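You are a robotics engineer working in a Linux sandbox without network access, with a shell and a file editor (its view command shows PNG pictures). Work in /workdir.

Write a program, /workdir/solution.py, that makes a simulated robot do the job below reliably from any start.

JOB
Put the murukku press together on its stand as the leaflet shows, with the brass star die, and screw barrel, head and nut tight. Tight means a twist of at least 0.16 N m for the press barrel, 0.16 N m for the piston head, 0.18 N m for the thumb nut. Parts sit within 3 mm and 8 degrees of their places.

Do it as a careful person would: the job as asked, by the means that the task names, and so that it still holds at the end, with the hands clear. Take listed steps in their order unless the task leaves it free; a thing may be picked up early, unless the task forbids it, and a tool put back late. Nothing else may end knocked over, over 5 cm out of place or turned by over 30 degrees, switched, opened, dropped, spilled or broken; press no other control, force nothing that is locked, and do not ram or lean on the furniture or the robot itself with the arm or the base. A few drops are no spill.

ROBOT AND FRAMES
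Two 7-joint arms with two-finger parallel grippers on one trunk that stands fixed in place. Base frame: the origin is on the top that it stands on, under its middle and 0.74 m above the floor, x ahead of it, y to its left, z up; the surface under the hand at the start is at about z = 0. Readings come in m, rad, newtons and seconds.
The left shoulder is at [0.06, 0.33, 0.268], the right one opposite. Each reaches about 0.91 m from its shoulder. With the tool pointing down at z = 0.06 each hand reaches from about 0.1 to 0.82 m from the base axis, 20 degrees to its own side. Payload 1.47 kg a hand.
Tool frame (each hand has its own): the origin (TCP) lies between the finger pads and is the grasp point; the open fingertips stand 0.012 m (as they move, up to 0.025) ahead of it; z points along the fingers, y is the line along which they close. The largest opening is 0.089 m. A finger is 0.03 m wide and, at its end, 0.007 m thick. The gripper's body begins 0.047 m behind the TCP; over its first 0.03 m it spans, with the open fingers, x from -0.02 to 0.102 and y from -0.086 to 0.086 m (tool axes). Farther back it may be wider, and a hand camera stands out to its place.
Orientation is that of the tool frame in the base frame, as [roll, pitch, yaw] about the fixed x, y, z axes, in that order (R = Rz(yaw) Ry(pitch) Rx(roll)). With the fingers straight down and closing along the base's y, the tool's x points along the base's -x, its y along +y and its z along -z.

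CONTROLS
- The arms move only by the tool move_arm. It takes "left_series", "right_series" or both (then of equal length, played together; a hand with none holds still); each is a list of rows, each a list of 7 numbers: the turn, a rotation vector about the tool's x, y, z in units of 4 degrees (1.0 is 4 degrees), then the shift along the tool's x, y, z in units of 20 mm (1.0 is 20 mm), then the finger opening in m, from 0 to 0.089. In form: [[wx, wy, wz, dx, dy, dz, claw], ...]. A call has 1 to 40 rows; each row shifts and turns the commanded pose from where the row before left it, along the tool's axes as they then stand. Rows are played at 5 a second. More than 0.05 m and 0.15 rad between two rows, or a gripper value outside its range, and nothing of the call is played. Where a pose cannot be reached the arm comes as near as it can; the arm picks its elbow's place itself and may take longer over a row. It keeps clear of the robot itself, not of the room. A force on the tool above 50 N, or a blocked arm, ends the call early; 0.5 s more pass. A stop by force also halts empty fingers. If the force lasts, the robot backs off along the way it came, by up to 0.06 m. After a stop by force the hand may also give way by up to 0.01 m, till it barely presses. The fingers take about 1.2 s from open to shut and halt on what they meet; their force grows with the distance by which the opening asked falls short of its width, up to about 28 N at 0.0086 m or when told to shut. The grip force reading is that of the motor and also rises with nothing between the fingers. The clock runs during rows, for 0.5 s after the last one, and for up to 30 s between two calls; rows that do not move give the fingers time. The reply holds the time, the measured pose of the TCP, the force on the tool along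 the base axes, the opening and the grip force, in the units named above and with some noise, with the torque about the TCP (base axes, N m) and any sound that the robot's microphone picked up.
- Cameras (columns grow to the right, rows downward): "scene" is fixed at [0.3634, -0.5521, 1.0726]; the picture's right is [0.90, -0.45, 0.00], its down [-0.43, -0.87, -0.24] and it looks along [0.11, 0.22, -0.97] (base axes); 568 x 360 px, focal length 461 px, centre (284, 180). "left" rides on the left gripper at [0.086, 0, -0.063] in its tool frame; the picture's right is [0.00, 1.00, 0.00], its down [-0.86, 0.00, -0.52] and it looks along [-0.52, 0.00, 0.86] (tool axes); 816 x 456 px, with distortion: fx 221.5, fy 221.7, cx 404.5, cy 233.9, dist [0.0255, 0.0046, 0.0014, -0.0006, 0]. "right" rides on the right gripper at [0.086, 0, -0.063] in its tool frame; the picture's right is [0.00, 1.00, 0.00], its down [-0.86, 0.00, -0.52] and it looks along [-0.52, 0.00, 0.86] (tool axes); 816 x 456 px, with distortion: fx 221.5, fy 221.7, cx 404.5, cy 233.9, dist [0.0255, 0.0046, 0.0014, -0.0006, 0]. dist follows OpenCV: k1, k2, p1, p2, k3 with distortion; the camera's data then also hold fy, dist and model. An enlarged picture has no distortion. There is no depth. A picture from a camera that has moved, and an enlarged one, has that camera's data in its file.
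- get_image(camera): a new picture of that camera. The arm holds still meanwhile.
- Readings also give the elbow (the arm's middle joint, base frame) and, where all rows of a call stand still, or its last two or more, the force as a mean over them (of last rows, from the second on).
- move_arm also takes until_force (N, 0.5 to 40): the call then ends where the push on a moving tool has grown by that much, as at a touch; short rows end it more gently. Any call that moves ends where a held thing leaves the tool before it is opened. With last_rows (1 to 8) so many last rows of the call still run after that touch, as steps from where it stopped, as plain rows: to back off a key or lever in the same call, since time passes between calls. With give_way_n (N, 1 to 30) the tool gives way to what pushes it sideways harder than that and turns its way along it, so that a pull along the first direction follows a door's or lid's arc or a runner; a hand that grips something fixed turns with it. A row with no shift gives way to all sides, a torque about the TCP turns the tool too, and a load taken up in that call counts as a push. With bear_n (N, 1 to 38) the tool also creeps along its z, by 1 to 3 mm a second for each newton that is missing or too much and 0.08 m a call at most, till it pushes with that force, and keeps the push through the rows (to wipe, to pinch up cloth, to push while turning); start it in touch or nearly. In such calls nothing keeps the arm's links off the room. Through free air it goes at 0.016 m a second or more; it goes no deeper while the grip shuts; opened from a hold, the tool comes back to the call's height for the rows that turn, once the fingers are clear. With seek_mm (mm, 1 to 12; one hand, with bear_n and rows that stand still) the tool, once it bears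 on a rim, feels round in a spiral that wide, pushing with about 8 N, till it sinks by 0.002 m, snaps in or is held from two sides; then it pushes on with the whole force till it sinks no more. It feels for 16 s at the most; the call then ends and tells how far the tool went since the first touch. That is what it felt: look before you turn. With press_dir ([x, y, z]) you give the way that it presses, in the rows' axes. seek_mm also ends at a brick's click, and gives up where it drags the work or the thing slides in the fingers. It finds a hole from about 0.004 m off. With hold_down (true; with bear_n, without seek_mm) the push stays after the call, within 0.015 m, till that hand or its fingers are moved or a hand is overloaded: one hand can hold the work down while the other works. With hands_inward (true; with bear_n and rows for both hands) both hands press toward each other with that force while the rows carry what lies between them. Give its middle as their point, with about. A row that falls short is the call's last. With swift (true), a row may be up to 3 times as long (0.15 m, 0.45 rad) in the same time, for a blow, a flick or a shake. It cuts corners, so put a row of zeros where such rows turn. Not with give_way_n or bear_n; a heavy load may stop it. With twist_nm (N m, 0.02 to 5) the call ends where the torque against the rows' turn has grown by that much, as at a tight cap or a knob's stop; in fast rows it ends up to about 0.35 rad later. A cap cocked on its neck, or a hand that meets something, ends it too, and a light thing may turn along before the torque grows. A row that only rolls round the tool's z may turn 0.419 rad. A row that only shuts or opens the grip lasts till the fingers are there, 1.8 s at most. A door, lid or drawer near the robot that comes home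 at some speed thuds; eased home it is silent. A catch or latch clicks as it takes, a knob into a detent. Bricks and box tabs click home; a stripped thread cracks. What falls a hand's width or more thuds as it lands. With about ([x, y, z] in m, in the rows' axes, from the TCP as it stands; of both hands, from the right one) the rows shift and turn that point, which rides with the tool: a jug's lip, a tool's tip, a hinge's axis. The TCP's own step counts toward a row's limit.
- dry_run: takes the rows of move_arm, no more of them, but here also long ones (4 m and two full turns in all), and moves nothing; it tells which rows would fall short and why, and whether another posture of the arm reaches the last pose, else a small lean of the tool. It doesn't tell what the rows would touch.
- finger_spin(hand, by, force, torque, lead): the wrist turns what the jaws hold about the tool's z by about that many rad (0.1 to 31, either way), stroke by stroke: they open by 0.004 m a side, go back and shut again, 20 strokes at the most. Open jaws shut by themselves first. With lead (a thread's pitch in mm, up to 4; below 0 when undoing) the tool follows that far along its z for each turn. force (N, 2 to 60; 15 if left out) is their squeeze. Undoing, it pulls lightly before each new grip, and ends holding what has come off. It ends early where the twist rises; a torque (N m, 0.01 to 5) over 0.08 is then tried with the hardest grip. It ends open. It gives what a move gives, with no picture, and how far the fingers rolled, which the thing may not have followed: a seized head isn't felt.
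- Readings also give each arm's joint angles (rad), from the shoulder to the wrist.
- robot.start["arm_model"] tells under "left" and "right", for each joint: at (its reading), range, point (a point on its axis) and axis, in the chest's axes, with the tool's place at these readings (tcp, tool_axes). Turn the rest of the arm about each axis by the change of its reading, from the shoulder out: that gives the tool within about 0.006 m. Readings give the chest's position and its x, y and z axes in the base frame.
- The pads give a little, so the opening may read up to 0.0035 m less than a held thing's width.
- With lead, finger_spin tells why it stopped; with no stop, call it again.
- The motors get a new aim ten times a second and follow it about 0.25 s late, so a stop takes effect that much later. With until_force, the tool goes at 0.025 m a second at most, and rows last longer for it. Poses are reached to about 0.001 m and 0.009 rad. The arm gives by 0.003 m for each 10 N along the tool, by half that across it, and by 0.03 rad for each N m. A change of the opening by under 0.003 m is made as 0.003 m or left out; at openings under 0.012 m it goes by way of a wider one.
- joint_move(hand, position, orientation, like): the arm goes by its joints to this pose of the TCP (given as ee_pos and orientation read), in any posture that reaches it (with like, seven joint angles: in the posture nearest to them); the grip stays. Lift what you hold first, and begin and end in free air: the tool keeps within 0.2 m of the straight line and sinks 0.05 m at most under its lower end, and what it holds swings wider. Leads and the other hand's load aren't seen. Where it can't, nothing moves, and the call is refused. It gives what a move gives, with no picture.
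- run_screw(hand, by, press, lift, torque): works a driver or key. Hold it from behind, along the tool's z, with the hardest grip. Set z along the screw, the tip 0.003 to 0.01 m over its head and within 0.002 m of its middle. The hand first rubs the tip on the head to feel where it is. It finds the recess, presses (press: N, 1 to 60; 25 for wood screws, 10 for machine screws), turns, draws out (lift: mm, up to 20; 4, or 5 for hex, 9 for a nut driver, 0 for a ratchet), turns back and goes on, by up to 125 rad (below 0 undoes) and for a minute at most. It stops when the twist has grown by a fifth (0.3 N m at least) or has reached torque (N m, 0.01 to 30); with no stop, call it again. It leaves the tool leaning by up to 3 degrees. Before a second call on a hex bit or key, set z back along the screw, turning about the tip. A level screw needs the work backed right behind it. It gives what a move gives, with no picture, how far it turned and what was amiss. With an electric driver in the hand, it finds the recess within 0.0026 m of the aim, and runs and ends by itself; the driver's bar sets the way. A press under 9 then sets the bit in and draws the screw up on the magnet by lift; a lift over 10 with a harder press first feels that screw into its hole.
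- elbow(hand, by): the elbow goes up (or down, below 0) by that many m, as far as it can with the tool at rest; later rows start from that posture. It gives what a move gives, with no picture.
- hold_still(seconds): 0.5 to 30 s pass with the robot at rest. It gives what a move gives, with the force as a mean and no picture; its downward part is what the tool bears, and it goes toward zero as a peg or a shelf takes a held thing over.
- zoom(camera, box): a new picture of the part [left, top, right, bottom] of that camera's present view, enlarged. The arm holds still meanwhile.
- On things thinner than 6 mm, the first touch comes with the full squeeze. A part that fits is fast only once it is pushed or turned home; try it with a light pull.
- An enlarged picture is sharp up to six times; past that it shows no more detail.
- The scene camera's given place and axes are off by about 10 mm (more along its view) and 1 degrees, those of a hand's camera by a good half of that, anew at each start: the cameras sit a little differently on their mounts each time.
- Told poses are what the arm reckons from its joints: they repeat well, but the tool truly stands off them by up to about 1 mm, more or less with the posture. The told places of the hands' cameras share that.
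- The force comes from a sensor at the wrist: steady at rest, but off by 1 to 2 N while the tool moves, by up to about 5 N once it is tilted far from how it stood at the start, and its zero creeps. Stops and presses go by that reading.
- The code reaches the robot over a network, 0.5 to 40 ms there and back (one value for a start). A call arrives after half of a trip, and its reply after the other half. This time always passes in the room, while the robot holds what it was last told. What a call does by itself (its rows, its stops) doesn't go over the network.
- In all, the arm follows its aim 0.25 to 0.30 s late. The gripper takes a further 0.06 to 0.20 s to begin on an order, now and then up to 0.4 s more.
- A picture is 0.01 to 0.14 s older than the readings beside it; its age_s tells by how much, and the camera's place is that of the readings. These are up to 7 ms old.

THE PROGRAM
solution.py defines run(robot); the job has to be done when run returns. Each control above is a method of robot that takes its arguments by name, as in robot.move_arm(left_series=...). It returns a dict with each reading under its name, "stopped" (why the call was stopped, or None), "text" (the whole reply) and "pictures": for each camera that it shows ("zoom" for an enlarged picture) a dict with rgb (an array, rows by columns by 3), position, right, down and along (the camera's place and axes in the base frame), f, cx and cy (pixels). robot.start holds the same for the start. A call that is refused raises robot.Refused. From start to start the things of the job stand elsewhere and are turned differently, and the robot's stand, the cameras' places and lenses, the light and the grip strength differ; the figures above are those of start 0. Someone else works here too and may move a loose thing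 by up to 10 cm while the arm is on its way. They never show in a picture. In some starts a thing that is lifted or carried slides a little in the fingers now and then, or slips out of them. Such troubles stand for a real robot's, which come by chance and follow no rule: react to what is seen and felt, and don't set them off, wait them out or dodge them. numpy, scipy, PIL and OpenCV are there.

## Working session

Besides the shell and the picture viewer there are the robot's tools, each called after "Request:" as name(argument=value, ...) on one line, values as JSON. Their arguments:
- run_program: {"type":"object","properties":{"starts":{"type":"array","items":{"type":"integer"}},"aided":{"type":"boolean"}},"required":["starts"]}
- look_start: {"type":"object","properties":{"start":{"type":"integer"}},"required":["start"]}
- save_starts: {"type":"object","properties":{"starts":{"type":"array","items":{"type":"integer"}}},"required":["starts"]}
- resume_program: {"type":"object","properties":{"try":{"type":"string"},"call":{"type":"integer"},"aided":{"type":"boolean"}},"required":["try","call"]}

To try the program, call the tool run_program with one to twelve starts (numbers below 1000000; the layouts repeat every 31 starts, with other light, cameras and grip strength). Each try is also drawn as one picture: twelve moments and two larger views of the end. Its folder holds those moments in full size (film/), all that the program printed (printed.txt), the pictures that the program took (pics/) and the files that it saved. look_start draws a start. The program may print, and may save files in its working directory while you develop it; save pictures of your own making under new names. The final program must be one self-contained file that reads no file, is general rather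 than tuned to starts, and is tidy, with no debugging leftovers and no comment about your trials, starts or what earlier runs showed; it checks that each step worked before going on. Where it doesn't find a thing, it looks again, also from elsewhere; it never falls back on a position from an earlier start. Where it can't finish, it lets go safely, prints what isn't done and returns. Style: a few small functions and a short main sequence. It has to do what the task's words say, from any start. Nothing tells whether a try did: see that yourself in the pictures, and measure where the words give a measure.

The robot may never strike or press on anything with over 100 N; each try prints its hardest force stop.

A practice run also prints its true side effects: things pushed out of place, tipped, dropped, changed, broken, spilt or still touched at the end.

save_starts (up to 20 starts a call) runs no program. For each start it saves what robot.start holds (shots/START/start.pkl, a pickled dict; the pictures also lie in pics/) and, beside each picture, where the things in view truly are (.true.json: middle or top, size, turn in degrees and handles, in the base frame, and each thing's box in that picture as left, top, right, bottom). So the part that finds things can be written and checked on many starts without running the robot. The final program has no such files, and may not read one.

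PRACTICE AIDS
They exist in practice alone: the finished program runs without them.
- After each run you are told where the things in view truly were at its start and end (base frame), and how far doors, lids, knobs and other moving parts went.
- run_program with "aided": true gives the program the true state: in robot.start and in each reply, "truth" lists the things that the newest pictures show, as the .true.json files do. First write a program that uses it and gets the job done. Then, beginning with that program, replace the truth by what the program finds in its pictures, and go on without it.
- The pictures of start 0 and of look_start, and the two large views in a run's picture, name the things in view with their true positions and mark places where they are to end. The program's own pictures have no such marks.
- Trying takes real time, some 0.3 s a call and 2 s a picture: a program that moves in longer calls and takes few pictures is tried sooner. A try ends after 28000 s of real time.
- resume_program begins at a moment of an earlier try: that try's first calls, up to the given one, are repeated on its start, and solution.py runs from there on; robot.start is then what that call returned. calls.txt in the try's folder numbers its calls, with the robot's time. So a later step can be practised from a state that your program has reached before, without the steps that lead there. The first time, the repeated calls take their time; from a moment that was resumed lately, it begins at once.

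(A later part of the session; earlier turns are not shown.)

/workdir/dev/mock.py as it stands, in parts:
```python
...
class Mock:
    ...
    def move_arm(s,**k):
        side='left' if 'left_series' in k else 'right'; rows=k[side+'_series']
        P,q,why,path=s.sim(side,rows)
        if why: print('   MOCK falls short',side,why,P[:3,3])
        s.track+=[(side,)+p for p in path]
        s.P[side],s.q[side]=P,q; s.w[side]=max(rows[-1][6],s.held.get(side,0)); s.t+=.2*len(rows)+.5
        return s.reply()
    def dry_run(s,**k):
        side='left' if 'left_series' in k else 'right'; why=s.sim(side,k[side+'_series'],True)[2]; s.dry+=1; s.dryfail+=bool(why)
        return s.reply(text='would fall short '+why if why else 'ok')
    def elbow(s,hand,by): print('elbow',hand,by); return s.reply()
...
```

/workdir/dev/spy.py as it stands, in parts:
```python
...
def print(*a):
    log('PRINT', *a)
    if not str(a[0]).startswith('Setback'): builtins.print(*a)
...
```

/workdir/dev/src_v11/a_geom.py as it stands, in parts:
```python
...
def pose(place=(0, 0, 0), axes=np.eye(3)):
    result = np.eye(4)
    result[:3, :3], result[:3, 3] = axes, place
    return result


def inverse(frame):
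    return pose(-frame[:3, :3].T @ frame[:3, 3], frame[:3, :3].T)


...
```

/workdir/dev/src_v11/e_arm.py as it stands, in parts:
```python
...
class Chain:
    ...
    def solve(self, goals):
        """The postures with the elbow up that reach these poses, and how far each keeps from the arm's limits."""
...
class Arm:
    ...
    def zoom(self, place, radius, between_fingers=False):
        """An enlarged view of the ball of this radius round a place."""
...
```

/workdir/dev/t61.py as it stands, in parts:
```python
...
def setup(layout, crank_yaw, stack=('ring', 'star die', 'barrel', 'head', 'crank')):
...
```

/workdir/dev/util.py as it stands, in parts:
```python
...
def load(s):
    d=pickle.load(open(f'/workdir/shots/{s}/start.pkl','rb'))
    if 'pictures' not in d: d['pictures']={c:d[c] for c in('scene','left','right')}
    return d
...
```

Request:
run_program(starts=[281,252,253,254,255,256,257,258,259,260,261,262])

```text
start 281: the program ran to its end; ended at 1532 s after 903 calls; force stops 0; side effects: none; picture: runs/066_start281/film.png
truly, at the start (base frame, m): press stand middle [0.173, -0.045, 0.011], turned 48.0 degrees; die ring middle [0.325, 0.302, 0.02], turned 24.0 degrees; star die middle [0.236, 0.347, 0.022], turned -87.0 degrees; crank middle [0.241, -0.268, 0.035], turned 167.0 degrees; press barrel middle [0.349, 0.43, 0.037], turned -86.0 degrees; piston head middle [0.371, -0.266, 0.04], turned -105.0 degrees; thumb nut middle [0.307, -0.182, 0.019], turned 168.0 degrees; murukku press leaflet middle [0.534, -0.014, 0.133], turned -91.0 degrees; crank board middle [0.315, -0.28, 0.011], turned -90.0 degrees; ribbon die middle [0.24, 0.267, 0.022], turned -87.0 degrees
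truly, at the end (base frame, m): press stand middle [0.172, -0.046, 0.011], turned 46.0 degrees; die ring middle [0.171, -0.047, 0.025], turned -48.0 degrees; crank middle [0.192, -0.022, 0.165], turned 49.0 degrees; press barrel middle [0.171, -0.047, 0.07], turned 160.0 degrees; piston head middle [0.171, -0.047, 0.1], turned -129.0 degrees; thumb nut middle [0.171, -0.047, 0.164], turned 84.0 degrees
Setback: the nut does not go into its place.
Setback: the fingers have missed the nut.
The press is put together and tight.

start 252: the program ran to its end; ended at 1340 s after 783 calls; force stops 0; side effects: none; picture: runs/066_start252/film.png
truly, at the start (base frame, m): press stand middle [0.188, 0.013, 0.011], turned 161.0 degrees; die ring middle [0.304, 0.222, 0.02], turned 103.0 degrees; star die middle [0.217, 0.343, 0.022], turned -94.0 degrees; crank middle [0.245, -0.198, 0.035], turned 75.0 degrees; washer middle [0.239, -0.34, 0.023], turned -91.0 degrees; press barrel middle [0.297, 0.42, 0.037], turned -82.0 degrees; piston head middle [0.317, -0.304, 0.04], turned 148.0 degrees; thumb nut middle [0.309, -0.402, 0.01], turned -40.0 degrees; murukku press leaflet middle [0.542, 0.029, 0.133], turned -93.0 degrees; crank board middle [0.295, -0.281, 0.011], turned -91.0 degrees; ribbon die middle [0.212, 0.263, 0.022], turned -94.0 degrees; die board middle [0.267, 0.339, 0.011], turned -94.0 degrees
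truly, at the end (base frame, m): press stand middle [0.19, 0.011, 0.011], turned 156.0 degrees; die ring middle [0.19, 0.012, 0.025], turned -122.0 degrees; crank middle [0.214, -0.009, 0.165], turned -42.0 degrees; washer middle [0.19, 0.013, 0.155], turned 87.0 degrees; press barrel middle [0.19, 0.012, 0.07], turned -15.0 degrees; piston head middle [0.19, 0.012, 0.1], turned -40.0 degrees; thumb nut middle [0.19, 0.012, 0.164], turned 104.0 degrees
Setback: the fingers have missed the nut.
The press is put together and tight.

start 253: the program ran to its end; ended at 1997 s after 1643 calls; force stops 0; side effects: none; picture: runs/066_start253/film.png
truly, at the start (base frame, m): press stand middle [0.277, -0.088, 0.011], turned 77.0 degrees; die ring middle [0.409, 0.215, 0.02], turned -117.0 degrees; star die middle [0.261, 0.24, 0.022], turned -86.0 degrees; crank middle [0.337, -0.444, 0.035], turned 127.0 degrees; washer middle [0.212, -0.432, 0.023], turned -90.0 degrees; press barrel middle [0.337, 0.347, 0.037], turned -119.0 degrees; piston head middle [0.263, -0.289, 0.04], turned 18.0 degrees; thumb nut middle [0.315, -0.53, 0.007], turned 41.0 degrees; murukku press leaflet middle [0.525, -0.117, 0.133], turned -92.0 degrees; crank board middle [0.267, -0.372, 0.011], turned -90.0 degrees; ribbon die middle [0.266, 0.16, 0.022], turned -86.0 degrees; die board middle [0.311, 0.243, 0.011], turned -86.0 degrees
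truly, at the end (base frame, m): press stand middle [0.28, -0.089, 0.011], turned 71.0 degrees; die ring middle [0.279, -0.089, 0.025], turned -89.0 degrees; star die middle [0.279, -0.089, 0.021], turned -67.0 degrees; crank middle [0.285, -0.057, 0.165], turned 79.0 degrees; washer middle [0.279, -0.089, 0.155], turned -169.0 degrees; press barrel middle [0.279, -0.089, 0.07], turned -88.0 degrees; piston head middle [0.279, -0.089, 0.1], turned -100.0 degrees; thumb nut middle [0.279, -0.089, 0.164], turned 140.0 degrees
Setback: the left arm fell short.
Setback: the head is nowhere in sight.
Setback: the right arm was stopped: stopped in row 5 (right hand): the held thing left the tool; the commanded pose is now the measured one.
Setback: the right arm was stopped: stopped in row 7 (right hand): the held thing left the tool; the commanded pose is now the measured one.
The press is put together and tight.

start 254: the program ran to its end; ended at 1509 s after 931 calls; force stops 0; side effects: none; picture: runs/066_start254/film.png
truly, at the start (base frame, m): press stand middle [0.485, -0.232, 0.011], turned -163.0 degrees; die ring middle [0.321, -0.028, 0.02], turned -47.0 degrees; star die middle [0.211, -0.05, 0.022], turned -47.0 degrees; crank middle [0.64, -0.312, 0.01], turned -151.0 degrees; washer middle [0.683, -0.519, 0.023], turned -58.0 degrees; press barrel middle [0.278, 0.082, 0.037], turned -95.0 degrees; piston head middle [0.697, -0.409, 0.04], turned -63.0 degrees; thumb nut middle [0.602, -0.431, 0.019], turned 111.0 degrees; murukku press leaflet middle [0.577, -0.011, 0.133], turned -46.0 degrees; ribbon die middle [0.266, -0.108, 0.022], turned -47.0 degrees; die board middle [0.247, -0.015, 0.011], turned -47.0 degrees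; sev die middle [0.156, 0.008, 0.022], turned -47.0 degrees
truly, at the end (base frame, m): press stand middle [0.488, -0.231, 0.011], turned -167.0 degrees; die ring middle [0.488, -0.231, 0.025], turned 45.0 degrees; star die middle [0.488, -0.231, 0.021], turned 45.0 degrees; crank middle [0.473, -0.203, 0.165], turned 118.0 degrees; washer middle [0.488, -0.232, 0.155], turned 29.0 degrees; press barrel middle [0.488, -0.231, 0.07], turned 18.0 degrees; piston head middle [0.488, -0.231, 0.1], turned 120.0 degrees; thumb nut middle [0.488, -0.231, 0.164], turned -112.0 degrees
Setback: the left arm was stopped: stopped in row 5 (left hand): the held thing left the tool; the commanded pose is now the measured one.
Setback: the right arm was stopped: stopped in row 5 (right hand): the held thing left the tool; the commanded pose is now the measured one.
The press is put together and tight.

start 255: the program ran to its end; ended at 1377 s after 781 calls; force stops 0; side effects: none; picture: runs/066_start255/film.png
truly, at the start (base frame, m): press stand middle [0.424, -0.292, 0.011], turned -128.0 degrees; die ring middle [0.371, -0.07, 0.02], turned 146.0 degrees; star die middle [0.211, -0.079, 0.022], turned -44.0 degrees; crank middle [0.593, -0.463, 0.035], turned -104.0 degrees; washer middle [0.656, -0.532, 0.023], turned -51.0 degrees; press barrel middle [0.212, 0.06, 0.037], turned 47.0 degrees; piston head middle [0.729, -0.413, 0.04], turned -155.0 degrees; thumb nut middle [0.774, -0.586, 0.007], turned 59.0 degrees; murukku press leaflet middle [0.616, -0.087, 0.133], turned -44.0 degrees; ribbon die middle [0.268, -0.134, 0.022], turned -44.0 degrees; die board middle [0.246, -0.043, 0.011], turned -44.0 degrees; sev die middle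 [0.153, -0.023, 0.022], turned -44.0 degrees; crank board middle [0.66, -0.451, 0.011], turned -51.0 degrees
truly, at the end (base frame, m): press stand middle [0.427, -0.292, 0.011], turned -132.0 degrees; die ring middle [0.428, -0.294, 0.025], turned -62.0 degrees; crank middle [0.4, -0.278, 0.165], turned 150.0 degrees; washer middle [0.428, -0.294, 0.155], turned 77.0 degrees; press barrel middle [0.428, -0.294, 0.07], turned -64.0 degrees; piston head middle [0.428, -0.294, 0.1], turned 151.0 degrees; thumb nut middle [0.428, -0.294, 0.164], turned -135.0 degrees
The press is put together and tight.

start 256: the program ran to its end; ended at 1366 s after 758 calls; force stops 0; side effects: none; picture: runs/066_start256/film.png
truly, at the start (base frame, m): press stand middle [0.431, -0.338, 0.011], turned -15.0 degrees; die ring middle [0.201, 0.046, 0.02], turned 147.0 degrees; star die middle [0.19, -0.11, 0.022], turned -52.0 degrees; crank middle [0.834, -0.521, 0.031], turned -36.0 degrees; washer middle [0.705, -0.559, 0.023], turned -40.0 degrees; press barrel middle [0.379, -0.144, 0.034], turned -60.0 degrees; piston head middle [0.653, -0.407, 0.04], turned 29.0 degrees; thumb nut middle [0.644, -0.486, 0.019], turned 131.0 degrees; murukku press leaflet middle [0.597, -0.044, 0.133], turned -42.0 degrees; die board middle [0.229, -0.079, 0.011], turned -52.0 degrees; ribbon die middle [0.239, -0.173, 0.022], turned -52.0 degrees; crank board middle [0.694, -0.479, 0.011], turned -40.0 degrees
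truly, at the end (base frame, m): press stand middle [0.435, -0.337, 0.011], turned -21.0 degrees; die ring middle [0.434, -0.337, 0.025], turned 157.0 degrees; crank middle [0.441, -0.306, 0.165], turned 77.0 degrees; washer middle [0.433, -0.338, 0.155], turned 15.0 degrees; press barrel middle [0.434, -0.337, 0.07], turned 170.0 degrees; piston head middle [0.434, -0.337, 0.1], turned 169.0 degrees; thumb nut middle [0.434, -0.337, 0.164], turned 179.0 degrees
Setback: the right arm was stopped: stopped in row 10 (right hand): the held thing left the tool; the commanded pose is now the measured one.
The press is put together and tight.

start 257: the program ran to its end; ended at 1861 s after 1092 calls; force stops 0; side effects: none; picture: runs/066_start257/film.png
truly, at the start (base frame, m): press stand middle [0.248, -0.073, 0.011], turned -75.0 degrees; die ring middle [0.39, 0.264, 0.02], turned -33.0 degrees; star die middle [0.271, 0.329, 0.022], turned -105.0 degrees; crank middle [0.275, -0.236, 0.035], turned 84.0 degrees; washer middle [0.267, -0.353, 0.023], turned -99.0 degrees; press barrel middle [0.386, 0.402, 0.037], turned -65.0 degrees; piston head middle [0.352, -0.26, 0.04], turned -62.0 degrees; thumb nut middle [0.325, -0.476, 0.007], turned 94.0 degrees; murukku press leaflet middle [0.582, 0.022, 0.133], turned -88.0 degrees; crank board middle [0.33, -0.302, 0.011], turned -99.0 degrees
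truly, at the end (base frame, m): press stand middle [0.255, -0.071, 0.011], turned -79.0 degrees; die ring middle [0.254, -0.07, 0.025], turned -132.0 degrees; crank middle [0.262, -0.039, 0.165], turned 76.0 degrees; washer middle [0.253, -0.07, 0.155], turned -9.0 degrees; press barrel middle [0.254, -0.07, 0.07], turned -162.0 degrees; piston head middle [0.254, -0.07, 0.1], turned -102.0 degrees; thumb nut middle [0.254, -0.07, 0.164], turned -122.0 degrees
Setback: the fingers have missed the ring.
Setback: the crank sits askew in the fingers.
Setback: the left arm was stopped: stopped in row 8 (left hand): the held thing left the tool; the commanded pose is now the measured one.
Setback: the right arm was stopped: stopped in row 9 (right hand): the held thing left the tool; the commanded pose is now the measured one.
Setback: the right arm was stopped: stopped in row 5 (right hand): the held thing left the tool; the commanded pose is now the measured one.
The press is put together and tight.

start 258: the program ran to its end; ended at 1304 s after 724 calls; force stops 0; side effects: none; picture: runs/066_start258/film.png
truly, at the start (base frame, m): press stand middle [0.298, -0.096, 0.011], turned 43.0 degrees; die ring middle [0.405, 0.268, 0.02], turned 41.0 degrees; star die middle [0.27, 0.299, 0.022], turned -89.0 degrees; crank middle [0.433, -0.478, 0.03], turned 62.0 degrees; washer middle [0.295, -0.413, 0.023], turned -83.0 degrees; press barrel middle [0.4, 0.38, 0.037], turned -143.0 degrees; piston head middle [0.409, -0.322, 0.04], turned 135.0 degrees; thumb nut middle [0.4, -0.241, 0.019], turned -51.0 degrees; murukku press leaflet middle [0.578, 0.045, 0.133], turned -90.0 degrees; crank board middle [0.343, -0.347, 0.011],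 turned -83.0 degrees; ribbon die middle [0.272, 0.219, 0.022], turned -89.0 degrees
truly, at the end (base frame, m): press stand middle [0.299, -0.092, 0.011], turned 37.0 degrees; die ring middle [0.297, -0.092, 0.025], turned 92.0 degrees; star die middle [0.298, -0.091, 0.021], turned -51.0 degrees; crank middle [0.304, -0.06, 0.165], turned 79.0 degrees; washer middle [0.297, -0.092, 0.155], turned 133.0 degrees; press barrel middle [0.297, -0.092, 0.07], turned -4.0 degrees; piston head middle [0.297, -0.092, 0.1], turned -9.0 degrees; thumb nut middle [0.297, -0.092, 0.164], turned 36.0 degrees
Setback: the right arm was stopped: stopped in row 4 (right hand): the held thing left the tool; the commanded pose is now the measured one.
The press is put together and tight.

start 259: the program ran to its end; ended at 1580 s after 942 calls; force stops 0; side effects: none; picture: runs/066_start259/film.png
truly, at the start (base frame, m): press stand middle [0.33, 0.184, 0.011], turned 172.0 degrees; die ring middle [0.549, 0.24, 0.018], turned -77.0 degrees; star die middle [0.54, 0.403, 0.022], turned -123.0 degrees; crank middle [0.156, 0.071, 0.035], turned -3.0 degrees; press barrel middle [0.662, 0.366, 0.037], turned 161.0 degrees; piston head middle [0.364, 0.108, 0.028], turned 23.0 degrees; thumb nut middle [0.1, -0.181, 0.007], turned 38.0 degrees; murukku press leaflet middle [0.535, -0.017, 0.133], turned -137.0 degrees; sev die middle [0.583, 0.471, 0.022], turned -123.0 degrees; ribbon die middle [0.497, 0.336, 0.022], turned -123.0 degrees; die board middle [0.582, 0.376, 0.011], turned -123.0 degrees
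truly, at the end (base frame, m): press stand middle [0.331, 0.182, 0.011], turned 166.0 degrees; die ring middle [0.33, 0.182, 0.025], turned 48.0 degrees; star die middle [0.33, 0.182, 0.021], turned -87.0 degrees; crank middle [0.327, 0.214, 0.165], turned 93.0 degrees; washer middle [0.329, 0.181, 0.155], turned -67.0 degrees; press barrel middle [0.33, 0.182, 0.07], turned -83.0 degrees; piston head middle [0.33, 0.182, 0.1], turned 6.0 degrees; thumb nut middle [0.33, 0.182, 0.164], turned 64.0 degrees
Setback: the barrel has been moved.
Setback: the thread of the barrel has not taken.
The press is put together and tight.

start 260: the program ran to its end; ended at 1298 s after 725 calls; force stops 0; side effects: none; picture: runs/066_start260/film.png
truly, at the start (base frame, m): press stand middle [0.413, -0.102, 0.011], turned -91.0 degrees; die ring middle [0.515, 0.237, 0.017], turned -57.0 degrees; star die middle [0.354, 0.259, 0.022], turned -86.0 degrees; crank middle [0.355, -0.291, 0.035], turned 5.0 degrees; washer middle [0.352, -0.45, 0.023], turned -73.0 degrees; press barrel middle [0.462, 0.346, 0.037], turned -119.0 degrees; piston head middle [0.453, -0.319, 0.04], turned 106.0 degrees; thumb nut middle [0.408, -0.475, 0.019], turned 139.0 degrees; murukku press leaflet middle [0.641, -0.042, 0.133], turned -89.0 degrees; crank board middle [0.387, -0.376, 0.011], turned -73.0 degrees; ribbon die middle [0.359, 0.179, 0.022], turned -86.0 degrees; die board middle [0.404, 0.262, 0.011], turned -86.0 degrees
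truly, at the end (base frame, m): press stand middle [0.415, -0.1, 0.011], turned -96.0 degrees; die ring middle [0.414, -0.1, 0.025], turned 15.0 degrees; star die middle [0.413, -0.1, 0.021], turned -33.0 degrees; crank middle [0.421, -0.069, 0.165], turned 77.0 degrees; washer middle [0.413, -0.1, 0.155], turned -14.0 degrees; press barrel middle [0.414, -0.1, 0.07], turned 173.0 degrees; piston head middle [0.414, -0.1, 0.1], turned -101.0 degrees; thumb nut middle [0.414, -0.1, 0.164], turned -155.0 degrees
The press is put together and tight.

start 261: the program ran to its end; ended at 1406 s after 802 calls; force stops 0; side effects: none; picture: runs/066_start261/film.png
truly, at the start (base frame, m): press stand middle [0.202, -0.045, 0.011], turned -75.0 degrees; die ring middle [0.283, 0.224, 0.02], turned -179.0 degrees; star die middle [0.215, 0.22, 0.022], turned -90.0 degrees; crank middle [0.183, -0.237, 0.035], turned 93.0 degrees; press barrel middle [0.39, 0.211, 0.033], turned -77.0 degrees; piston head middle [0.354, -0.128, 0.028], turned -150.0 degrees; thumb nut middle [0.28, -0.423, 0.019], turned -114.0 degrees; murukku press leaflet middle [0.496, -0.018, 0.133], turned -91.0 degrees; crank board middle [0.265, -0.33, 0.011], turned -90.0 degrees; ribbon die middle [0.215, 0.14, 0.022], turned -90.0 degrees; die board middle [0.265, 0.22, 0.011], turned -90.0 degrees; sev die middle [0.215, 0.3, 0.022], turned -90.0 degrees
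truly, at the end (base frame, m): press stand middle [0.204, -0.047, 0.011], turned -77.0 degrees; die ring middle [0.203, -0.046, 0.025], turned 89.0 degrees; crank middle [0.217, -0.018, 0.165], turned 63.0 degrees; washer middle [0.202, -0.046, 0.155], turned -19.0 degrees; press barrel middle [0.203, -0.046, 0.07], turned 41.0 degrees; piston head middle [0.203, -0.046, 0.1], turned -25.0 degrees; thumb nut middle [0.203, -0.046, 0.164], turned -105.0 degrees
Setback: the left arm was stopped: stopped in row 4 (left hand): the held thing left the tool; the commanded pose is now the measured one.
Setback: the left arm was stopped: stopped in row 5 (left hand): the held thing left the tool; the commanded pose is now the measured one.
The press is put together and tight.

start 262: the program ran to its end; ended at 4201 s after 3630 calls; force stops 0; side effects: press barrel on the floor; picture: runs/066_start262/film.png
truly, at the start (base frame, m): press stand middle [0.2, -0.046, 0.011], turned -175.0 degrees; die ring middle [0.285, 0.203, 0.018], turned -47.0 degrees; star die middle [0.193, 0.331, 0.022], turned -87.0 degrees; crank middle [0.366, -0.402, 0.035], turned 120.0 degrees; washer middle [0.228, -0.364, 0.023], turned -92.0 degrees; press barrel middle [0.3, 0.414, 0.037], turned -124.0 degrees; piston head middle [0.363, -0.229, 0.038], turned 96.0 degrees; thumb nut middle [0.292, -0.432, 0.007], turned -91.0 degrees; murukku press leaflet middle [0.518, 0.097, 0.133], turned -84.0 degrees; crank board middle [0.285, -0.305, 0.011], turned -92.0 degrees
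truly, at the end (base frame, m): press stand middle [0.2, -0.046, 0.011], turned -175.0 degrees; die ring middle [0.2, -0.046, 0.025], turned -90.0 degrees; star die middle [0.201, -0.046, 0.021], turned -71.0 degrees; crank middle [0.366, -0.402, 0.035], turned 120.0 degrees; washer middle [0.228, -0.364, 0.023], turned -92.0 degrees; piston head middle [0.363, -0.229, 0.038], turned 96.0 degrees; thumb nut middle [0.292, -0.432, 0.007], turned -91.0 degrees
Setback: the left arm fell short.
Setback: the left arm was stopped: stopped in row 5 (left hand): the held thing left the tool; the commanded pose is now the measured one.
Setback: the barrel is nowhere in sight.
Setback: the right arm was stopped: stopped in row 4 (right hand): the held thing left the tool; the commanded pose is now the measured one.
Setback: the barrel is nowhere in sight.
Setback: the barrel is nowhere in sight.
Setback: the barrel is nowhere in sight.
Setback: the barrel is nowhere in sight.
Setback: the barrel is nowhere in sight.
Setback: the barrel is nowhere in sight.
Setback: the barrel is nowhere in sight.
Setback: the barrel is nowhere in sight.
Setback: the barrel is nowhere in sight.
Setback: the barrel is nowhere in sight.
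Not done: barrel screwed in, head screwed on, crank on the square, washer on the stud, nut screwed on
```

View /workdir/runs/066_start262/film.png

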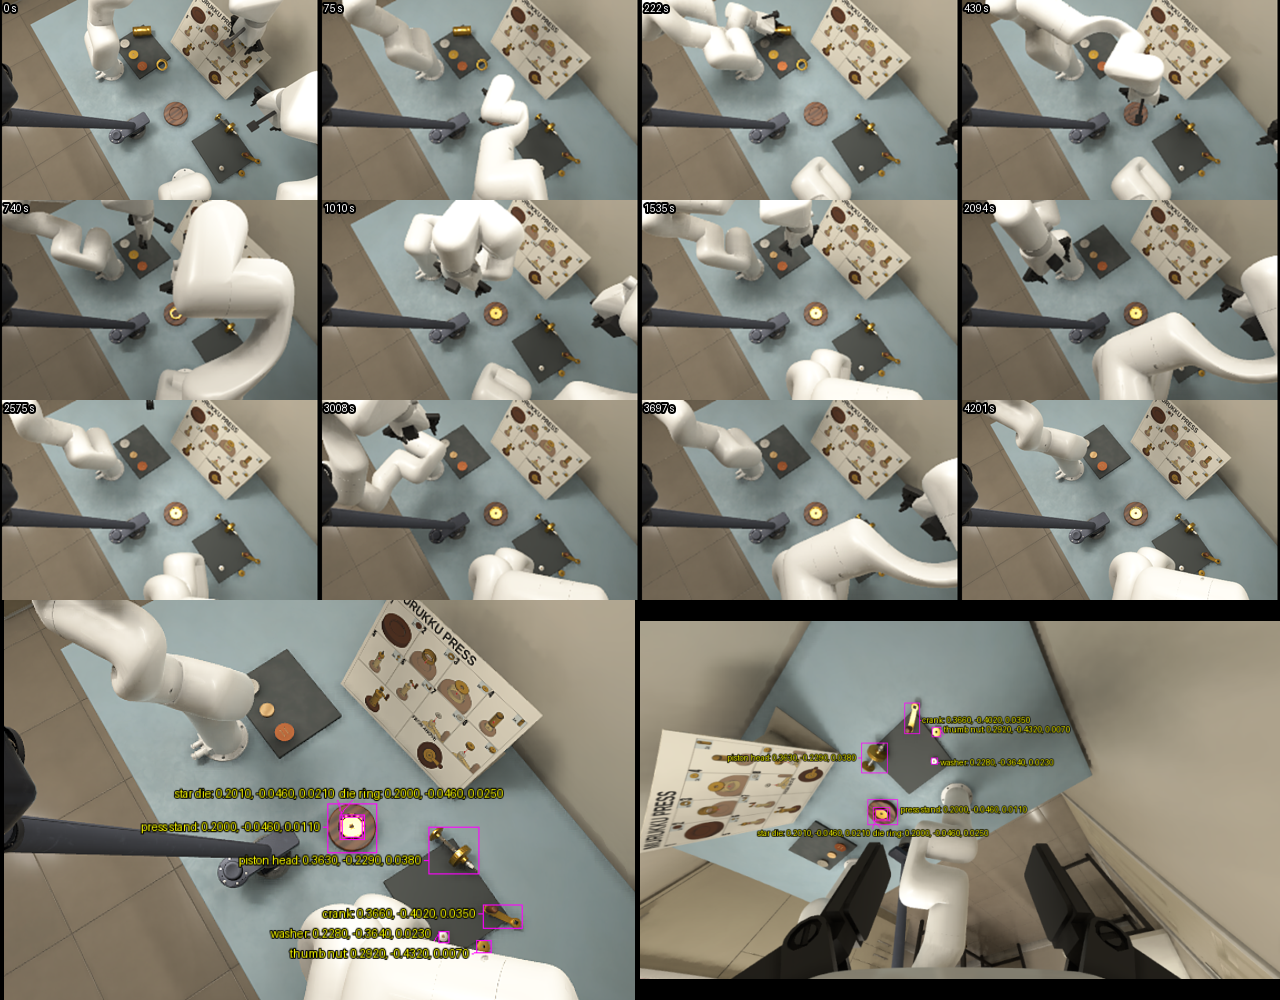

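```bash
cd /workdir/dev; cat > t65.py <<'E'
import sys,glob,cv2,numpy as np,os,json
d,a,b=sys.argv[1],int(sys.argv[2]),int(sys.argv[3]); tiles=[]
for f in sorted(glob.glob('/workdir/runs/%s/pics/*zoom.png'%d),key=lambda f:int(os.path.basename(f).split('_')[0])):
    n=int(os.path.basename(f).split('_')[0])
    if a<=n<=b:
        j=json.load(open(f[:-3]+'json')); c,al=np.array(j['position']),np.array(j['along']); h=(c+al*(0.03-c[2])/al[2])[:2]
        t=cv2.resize(cv2.imread(f),(256,143),interpolation=cv2.INTER_AREA); cv2.putText(t,'%d (%.2f %.2f)'%(n,*h),(4,14),0,0.45,(0,0,255),1); tiles.append(t)
tiles=tiles[:54]
while len(tiles)%6: tiles.append(0*tiles[0])
cv2.imwrite('/workdir/dev/a.png',np.vstack([np.hstack(tiles[i:i+6]) for i in range(0,len(tiles),6)]))
E
python t65.py 066_start262 90 620
```

```text
(no output)
```

View /workdir/dev/a.png

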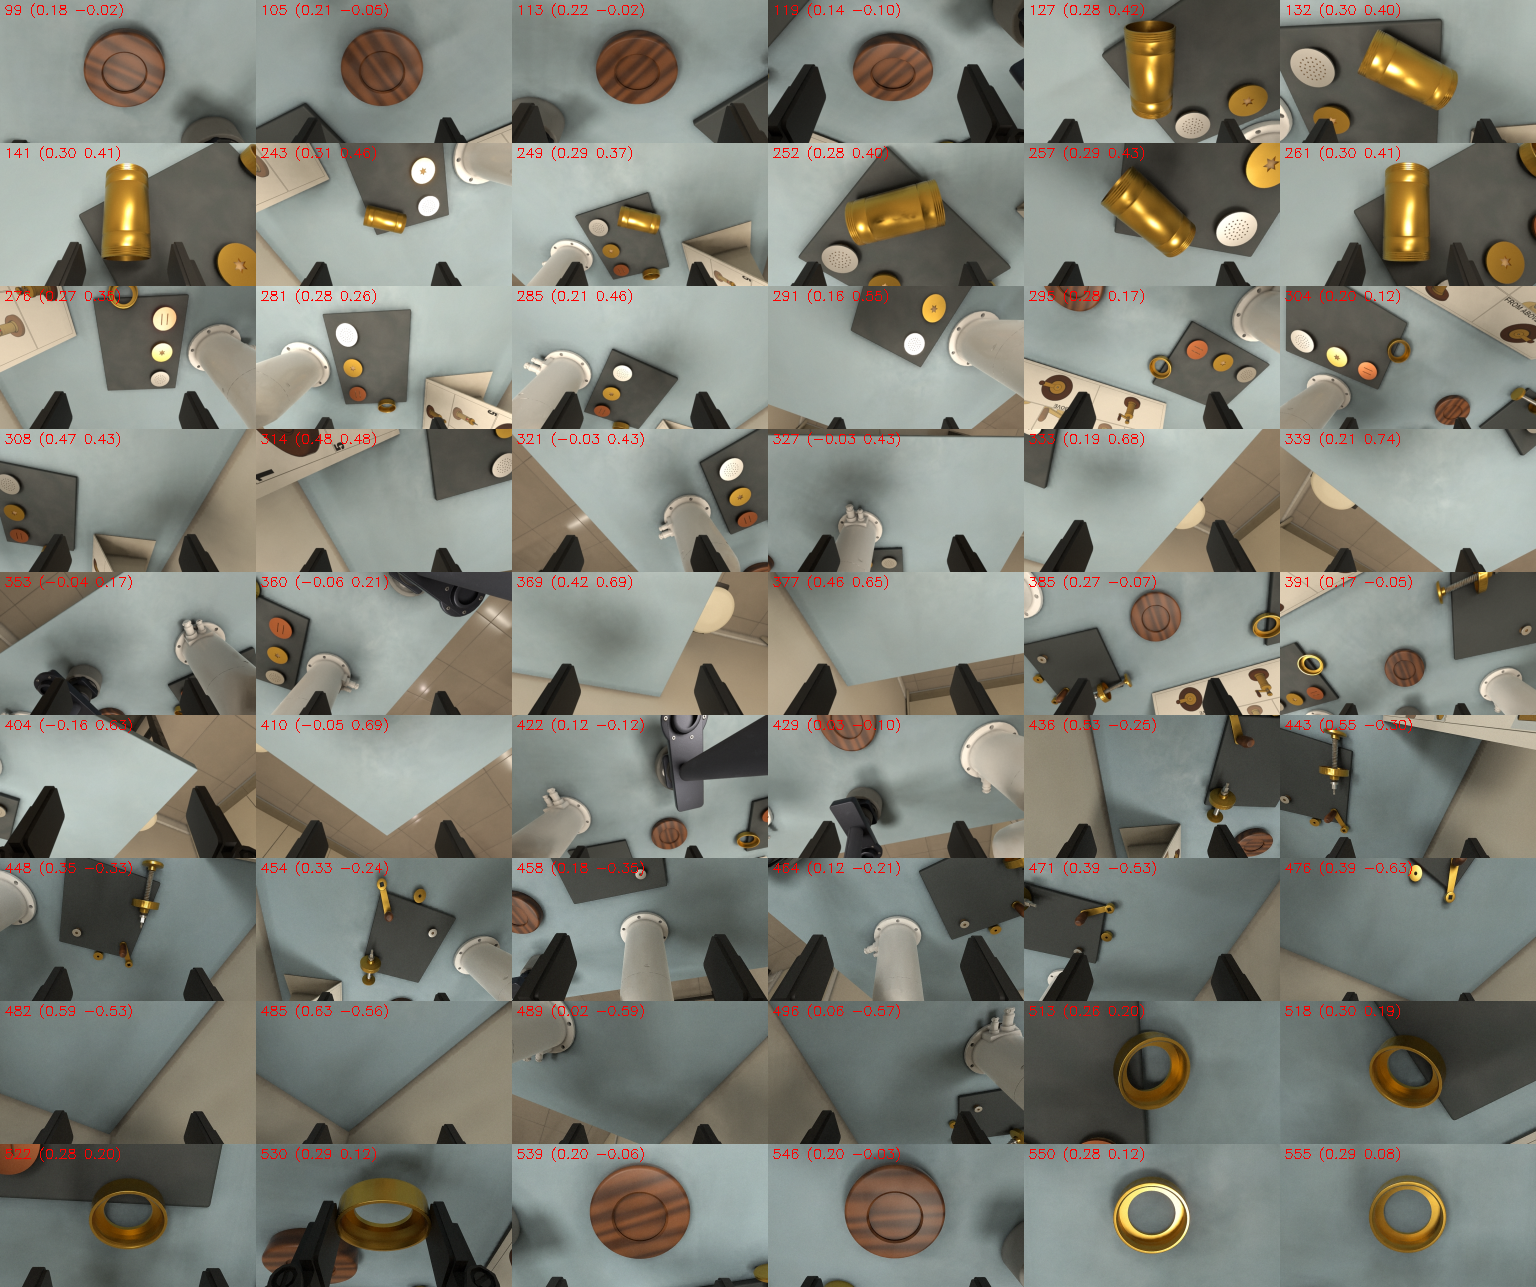

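```bash
cd /workdir; awk '{print $1,$2,$4}' runs/066_start262/calls.txt | sed -n 130,275p | awk '{ if ($3==p) c++; else { if (p) printf "%s:%s x%d (%s) | ", f, p, c, t; p=$3; c=1; f=$1; t=$2 } } END {print p, c}'; cd dev; python t65.py 066_start253 380 1000
```

```text
130:dry_run x78 (207.7) | 208:move_arm x3 (221.9) | 211:dry_run x1 (225.2) | 212:move_arm x3 (228.9) | 215:zoom x1 (231.0) | 216:dry_run x1 (231.4) | 217:move_arm x3 (234.5) | 220:zoom x1 (239.8) | 221:dry_run x1 (243.8) | 222:move_arm x1 (245.7) | 223:zoom x1 (245.7) | 224:dry_run x1 (245.9) | 225:move_arm x2 (248.5) | 227:zoom x1 (251.0) | 228:dry_run x1 (256.0) | 229:move_arm x2 (259.1) | 231:zoom x1 (259.9) | 232:move_arm x4 (260.7) | 236:dry_run x1 (269.0) | 237:move_arm x4 (270.3) | 241:dry_run x1 (274.9) | 242:move_arm x2 (278.0) | 244:zoom x1 (278.8) | 245:dry_run x1 (279.0) | 246:move_arm x3 (281.6) | 249:zoom x1 (286.5) | 250:dry_run x1 (287.3) | 251:move_arm x2 (289.4) | 253:zoom x1 (290.1) | 254:dry_run x1 (290.4) | 255:move_arm x3 (293.6) | 258:zoom x1 (298.9) | 259:dry_run x1 (299.8) | 260:move_arm x2 (302.3) | 262:zoom x1 (304.5) | 263:dry_run x1 (304.8) | 264:move_arm x4 (307.4) | 268:elbow x1 (314.5) | 269:move_arm x1 (315.2) | 270:zoom x1 (315.2) | 271:dry_run x1 (316.1) | 272:move_arm x2 (318.3) | 274:zoom x1 (320.3) | dry_run 1
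```

View /workdir/dev/a.png

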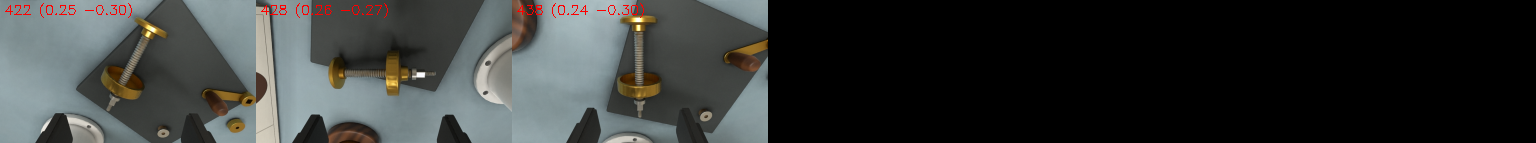

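```bash
cd /workdir; for r in "066_start253 385 1130" "066_start262 105 135"; do set -- $r; awk '{print $1,$2,$4}' runs/$1/calls.txt | sed -n $2,$3p | awk '{ if ($3==p) c++; else { if (p) printf "%s:%s x%d (%s) | ", f, p, c, t; p=$3; c=1; f=$1; t=$2 } } END {print p, c}' | cut -c1-2500; echo; done; cd dev; python t65.py 066_start253 1000 1250; python - <<'E'
from t61 import *
import json
g, T, robot, w = setup(5, 0, ('ring', 'star die', 'barrel')); G = type('G', (), g)
for d, n, arms in (('066_start253', 438, (0, 1)), ('066_start262', 141, (0,)), ('066_start262', 261, (0,))):
  for i in arms:
    arm = w.arms[i]
    p = json.load(open('/workdir/runs/%s/pics/%d_zoom.json' % (d, n)))
    C = G.pose(p['position'], np.c_[p['right'], p['down'], p['along']]) @ G.inverse(arm.mount)
    q, room = arm.chain.solve(C[None])
    print(d, n, arm.side, C[:3, 3].round(3), 'z', C[:3, 2].round(2), 'x', C[:3, 0].round(2), 'reach %.3f' % np.linalg.norm((C[:3, 3] - arm.chain.shoulder)[:2]), q.round(2), room.round(2))
E
```

```text
385:dry_run x1 (631.6) | 386:move_arm x4 (634.2) | 390:elbow x1 (644.0) | 391:move_arm x2 (644.7) | 393:zoom x1 (645.9) | 394:move_arm x5 (646.9) | 399:dry_run x1 (656.8) | 400:move_arm x2 (659.9) | 402:elbow x1 (663.9) | 403:move_arm x3 (664.7) | 406:dry_run x82 (670.4) | 488:move_arm x3 (702.5) | 491:dry_run x15 (706.1) | 506:move_arm x2 (710.5) | 508:dry_run x145 (712.3) | 653:move_arm x2 (756.6) | 655:dry_run x273 (758.5) | 928:elbow x1 (837.5) | 929:move_arm x4 (838.7) | 933:elbow x1 (843.3) | 934:move_arm x7 (844.1) | 941:elbow x1 (855.7) | 942:move_arm x3 (856.5) | 945:elbow x1 (859.4) | 946:move_arm x2 (860.1) | 948:elbow x1 (862.0) | 949:move_arm x2 (862.8) | 951:elbow x1 (866.0) | 952:move_arm x2 (866.8) | 954:elbow x1 (870.1) | 955:move_arm x2 (870.9)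 | 957:elbow x1 (872.8) | 958:move_arm x1 (873.5) | 959:dry_run x1 (873.5) | 960:move_arm x1 (876.7) | 961:elbow x1 (878.3) | 962:move_arm x2 (879.0) | 964:zoom x1 (880.2) | 965:dry_run x1 (880.5) | 966:move_arm x3 (883.1) | 969:zoom x1 (888.1) | 970:dry_run x1 (889.4) | 971:elbow x1 (890.7) | 972:move_arm x3 (891.4) | 975:zoom x1 (895.4) | 976:dry_run x1 (895.6) | 977:move_arm x3 (898.2) | 980:zoom x1 (904.0) | 981:dry_run x1 (904.9) | 982:move_arm x4 (907.0) | 986:zoom x1 (912.7) | 987:dry_run x1 (913.1) | 988:move_arm x2 (915.6) | 990:elbow x1 (919.5) | 991:move_arm x1 (920.3) | 992:zoom x1 (920.3) | 993:dry_run x1 (922.2) | 994:move_arm x3 (924.2) | 997:zoom x1 (928.5) | 998:dry_run x1 (929.0) | 999:move_arm x3 (932.3) | 1002:zoom x1 (937.9) | 1003:dry_run x1 (938.4) | 1004:move_arm x2 (940.4) | 1006:elbow x1 (943.6) | 1007:move_arm x3 (944.4) | 1010:elbow x1 (950.1) | 1011:move_arm x3 (950.8) | 1014:zoom x1 (954.4) | 1015:dry_run x1 (954.7) | 1016:move_arm x1 (957.3) | 1017:elbow x1 (958.8) | 1018:move_arm x3 (959.5) | 1021:zoom x1 (963.3) | 1022:dry_run x1 (963.7) | 1023:move_arm x2 (965.7) | 1025:dry_run x1 (967.0) | 1026:move_arm x1 (968.5) | 1027:elbow x1 (969.6) | 1028:move_arm x4 (970.4) | 1032:zoom x1 (975.2) | 1033:dry_run x1 (975.6) | 1034:move_arm x1 (977.8) | 1035:elbow x1 (978.8) | 1036:move_arm x2 (979.5) | 1038:elbow x1 (982.9) | 1039:move_arm x2 (983.7) | 1041:elbow x1 (987.1) | 1042:move_arm x3 (987.9) | 1045:zoom x1 (991.4) | 1046:dry_run x1 (992.0) | 1047:move_arm x2 (994.0) | 1049:elbow x1 (996.5) | 1050:move_arm x2 (997.3) | 1052:elbow x1 (999.4) | 1053:move_arm x2 (1000.2) | 1055:elbow x1 (1002.4) | 1056:move_arm x2 (1003.2) | 1058:elbow x1 (1004.9) | 1059:move_arm x1 (1005

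105:dry_run x1 (175.2) | 106:move_arm x2 (177.7) | 108:zoom x1 (180.3) | 109:dry_run x1 (185.1) | 110:move_arm x3 (187.6) | 113:elbow x1 (193.3) | 114:move_arm x2 (194.0) | 116:zoom x1 (194.8) | 117:move_arm x7 (196.0) | dry_run 12

066_start253 438 left [ 0.242 -0.289  0.122] z [ 0.11 -0.05 -0.99] x [0.94 0.32 0.09] reach 0.645 [[ 1.33  0.64 -0.02  1.48 -0.1   0.95  1.69]] [1.06]
066_start253 438 right [ 0.242 -0.289  0.123] z [ 0.11 -0.05 -0.99] x [0.94 0.32 0.09] reach 0.186 [[ 0.32 -1.23  0.    3.18 -0.09  1.11  0.03]] [-0.12]
066_start262 141 left [0.242 0.448 0.09 ] z [ 0.67 -0.4  -0.63] x [ 0.57 -0.28  0.78] reach 0.217 [[-1.34 -0.42 -0.03  3.05  0.94  1.12 -2.54]] [0.01]
066_start262 261 left [0.254 0.444 0.101] z [ 0.52 -0.38 -0.76] x [ 0.71 -0.31  0.64] reach 0.225 [[-1.11 -0.6  -0.03  3.05  0.81  1.03 -2.15]] [0.01]
```

View /workdir/runs/066_start253/film.png

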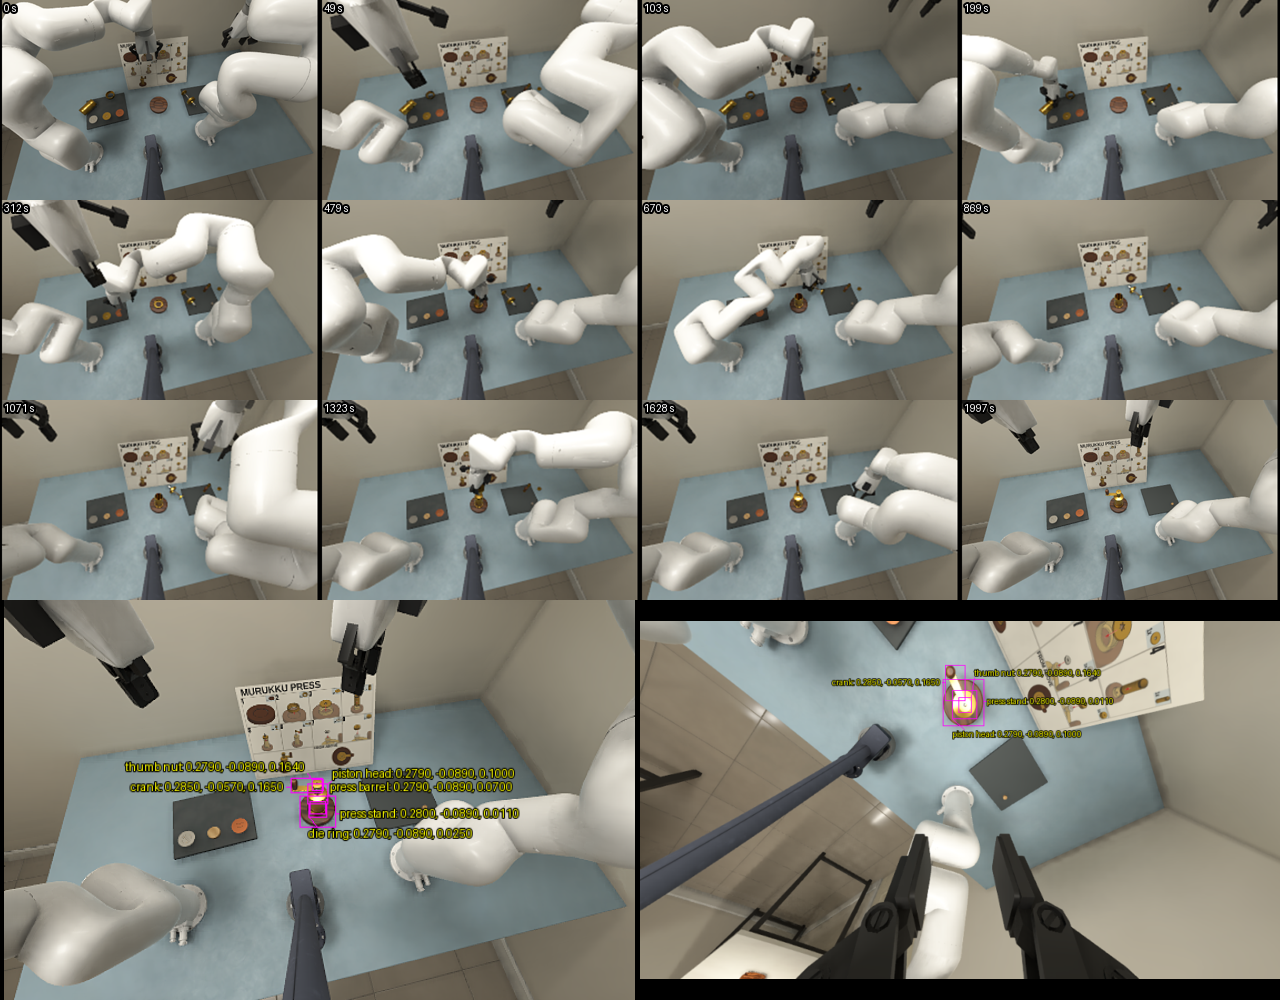

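```bash
cd /workdir; sed -n 112,126p runs/066_start262/calls.txt; cat > solution.py <<'E'
import numpy as np
def show(tag, r):
    print(tag, [l for l in r['text'].split('\n') if l and not l.startswith(('right_', 'chest', 'time', 'truth', 'left_ft', 'left_tor', 'left_gripper_f'))])
def run(robot):
    show('start', robot.start)
    show('still', robot.dry_run(left_series=[[0, 0, 0, 0, 0, 0, 0.0]]))
    from scipy.spatial.transform import Rotation
    R = Rotation.from_euler('xyz', robot.start['left_orientation']).as_matrix()
    for name, v in (('up', (0, 0, .06)), ('out', (.05, .03, 0)), ('upout', (.05, .03, .05)), ('in', (0, -.05, .02))):
        show(name, robot.dry_run(left_series=[[0, 0, 0, *[float(x) for x in R.T @ v / 0.02], 0.0]]))
    show('zero', robot.move_arm(left_series=[[0, 0, 0, 0, 0, 0, 0.0]]))
    show('elbow', robot.elbow(hand='left', by=0.3))
    for name, v in (('up', (0, 0, .06)), ('out', (.05, .03, 0))):
        show(name, robot.dry_run(left_series=[[0, 0, 0, *[float(x) for x in R.T @ v / 0.02], 0.0]]))
E
```

```text
112 191.9 s move_arm
113 193.3 s elbow
114 194.0 s move_arm
115 194.7 s move_arm
116 194.8 s zoom
117 196.0 s move_arm
118 199.4 s move_arm
119 201.2 s move_arm
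120 202.2 s move_arm
121 202.9 s move_arm
122 203.6 s move_arm
123 204.3 s move_arm
124 206.7 s dry_run
125 206.9 s dry_run
126 207.1 s dry_run
```

Request:
resume_program(try="066_start262", call=122)

```text
start 262: the program ran to its end; ended at 205 s after 9 calls; force stops 0; side effects: press barrel is still touched; picture: runs/067_start262/film.png
truly, at the start (base frame, m): press stand middle [0.2, -0.046, 0.011], turned -175.0 degrees; die ring middle [0.285, 0.203, 0.018], turned -47.0 degrees; star die middle [0.193, 0.331, 0.022], turned -87.0 degrees; crank middle [0.366, -0.402, 0.035], turned 120.0 degrees; washer middle [0.228, -0.364, 0.023], turned -92.0 degrees; press barrel middle [0.3, 0.414, 0.037], turned -124.0 degrees; piston head middle [0.363, -0.229, 0.038], turned 96.0 degrees; thumb nut middle [0.292, -0.432, 0.007], turned -91.0 degrees; murukku press leaflet middle [0.518, 0.097, 0.133], turned -84.0 degrees; crank board middle [0.285, -0.305, 0.011], turned -92.0 degrees
truly, at the end (base frame, m): press stand middle [0.2, -0.046, 0.011], turned -175.0 degrees; die ring middle [0.285, 0.203, 0.018], turned -47.0 degrees; star die middle [0.193, 0.331, 0.022], turned -87.0 degrees; crank middle [0.366, -0.402, 0.035], turned 120.0 degrees; washer middle [0.228, -0.364, 0.023], turned -92.0 degrees; press barrel middle [0.3, 0.413, 0.048], turned -119.0 degrees; piston head middle [0.363, -0.229, 0.038], turned 96.0 degrees; thumb nut middle [0.292, -0.432, 0.007], turned -91.0 degrees; sev die middle [0.189, 0.411, 0.022], turned -87.0 degrees; die board middle [0.243, 0.333, 0.011], turned -87.0 degrees; ribbon die middle [0.197, 0.251, 0.022], turned -87.0 degrees; murukku press leaflet middle [0.518,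 0.097, 0.133], turned -84.0 degrees
start ['left_ee_pos: [0.2902, 0.4195, 0.0577]', 'left_orientation: [3.08, -0.887, -0.46]', 'left_gripper_width: 0.0497', 'left_joint angles: [0.037, -0.719, -1.353, 3.156, 0.487, 0.384, -2.145]', 'left_elbow: [-0.1219, 0.3879, 0.4959]', "left hand out of reach, approached as far as the arm can: row 1 (row 1: the arm would meet the robot's body; short by 0.01 m and 0.0 rad)", "left joints allow a turn about the tool's z of: [0.873, 0.0]"]
still ['every row is in reach']
up ["left hand would fall short: row 1 (row 1: the arm would meet the robot's body; short by 0.06 m and 0.0 rad; another posture of the arm reaches the last pose)"]
out ['every row is in reach']
upout ['every row is in reach']
in ["left hand would fall short: row 1 (row 1: the arm would meet the robot's body; short by 0.054 m and 0.0 rad; another posture of the arm reaches the last pose)"]
zero ['left_ee_pos: [0.2902, 0.4195, 0.0577]', 'left_orientation: [3.08, -0.887, -0.46]', 'left_mean force: [0.31, -0.39, -2.5]', 'left_gripper_width: 0.0497', 'left_joint angles: [0.037, -0.719, -1.353, 3.156, 0.487, 0.384, -2.145]', 'left_elbow: [-0.1219, 0.3879, 0.4959]', "left joints allow a turn about the tool's z of: [0.873, 0.0]"]
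elbow ['left_ee_pos: [0.2902, 0.4195, 0.0577]', 'left_orientation: [3.08, -0.887, -0.46]', 'left_gripper_width: 0.0497', 'left_joint angles: [0.037, -0.719, -1.353, 3.156, 0.487, 0.384, -2.145]', 'left_elbow: [-0.1219, 0.3879, 0.4959]', 'left hand out of reach, approached as far as the arm can: row 1']
up ["left hand would fall short: row 1 (row 1: the arm would meet the robot's body; short by 0.06 m and 0.0 rad; another posture of the arm reaches the last pose)"]
out ['every row is in reach']
```

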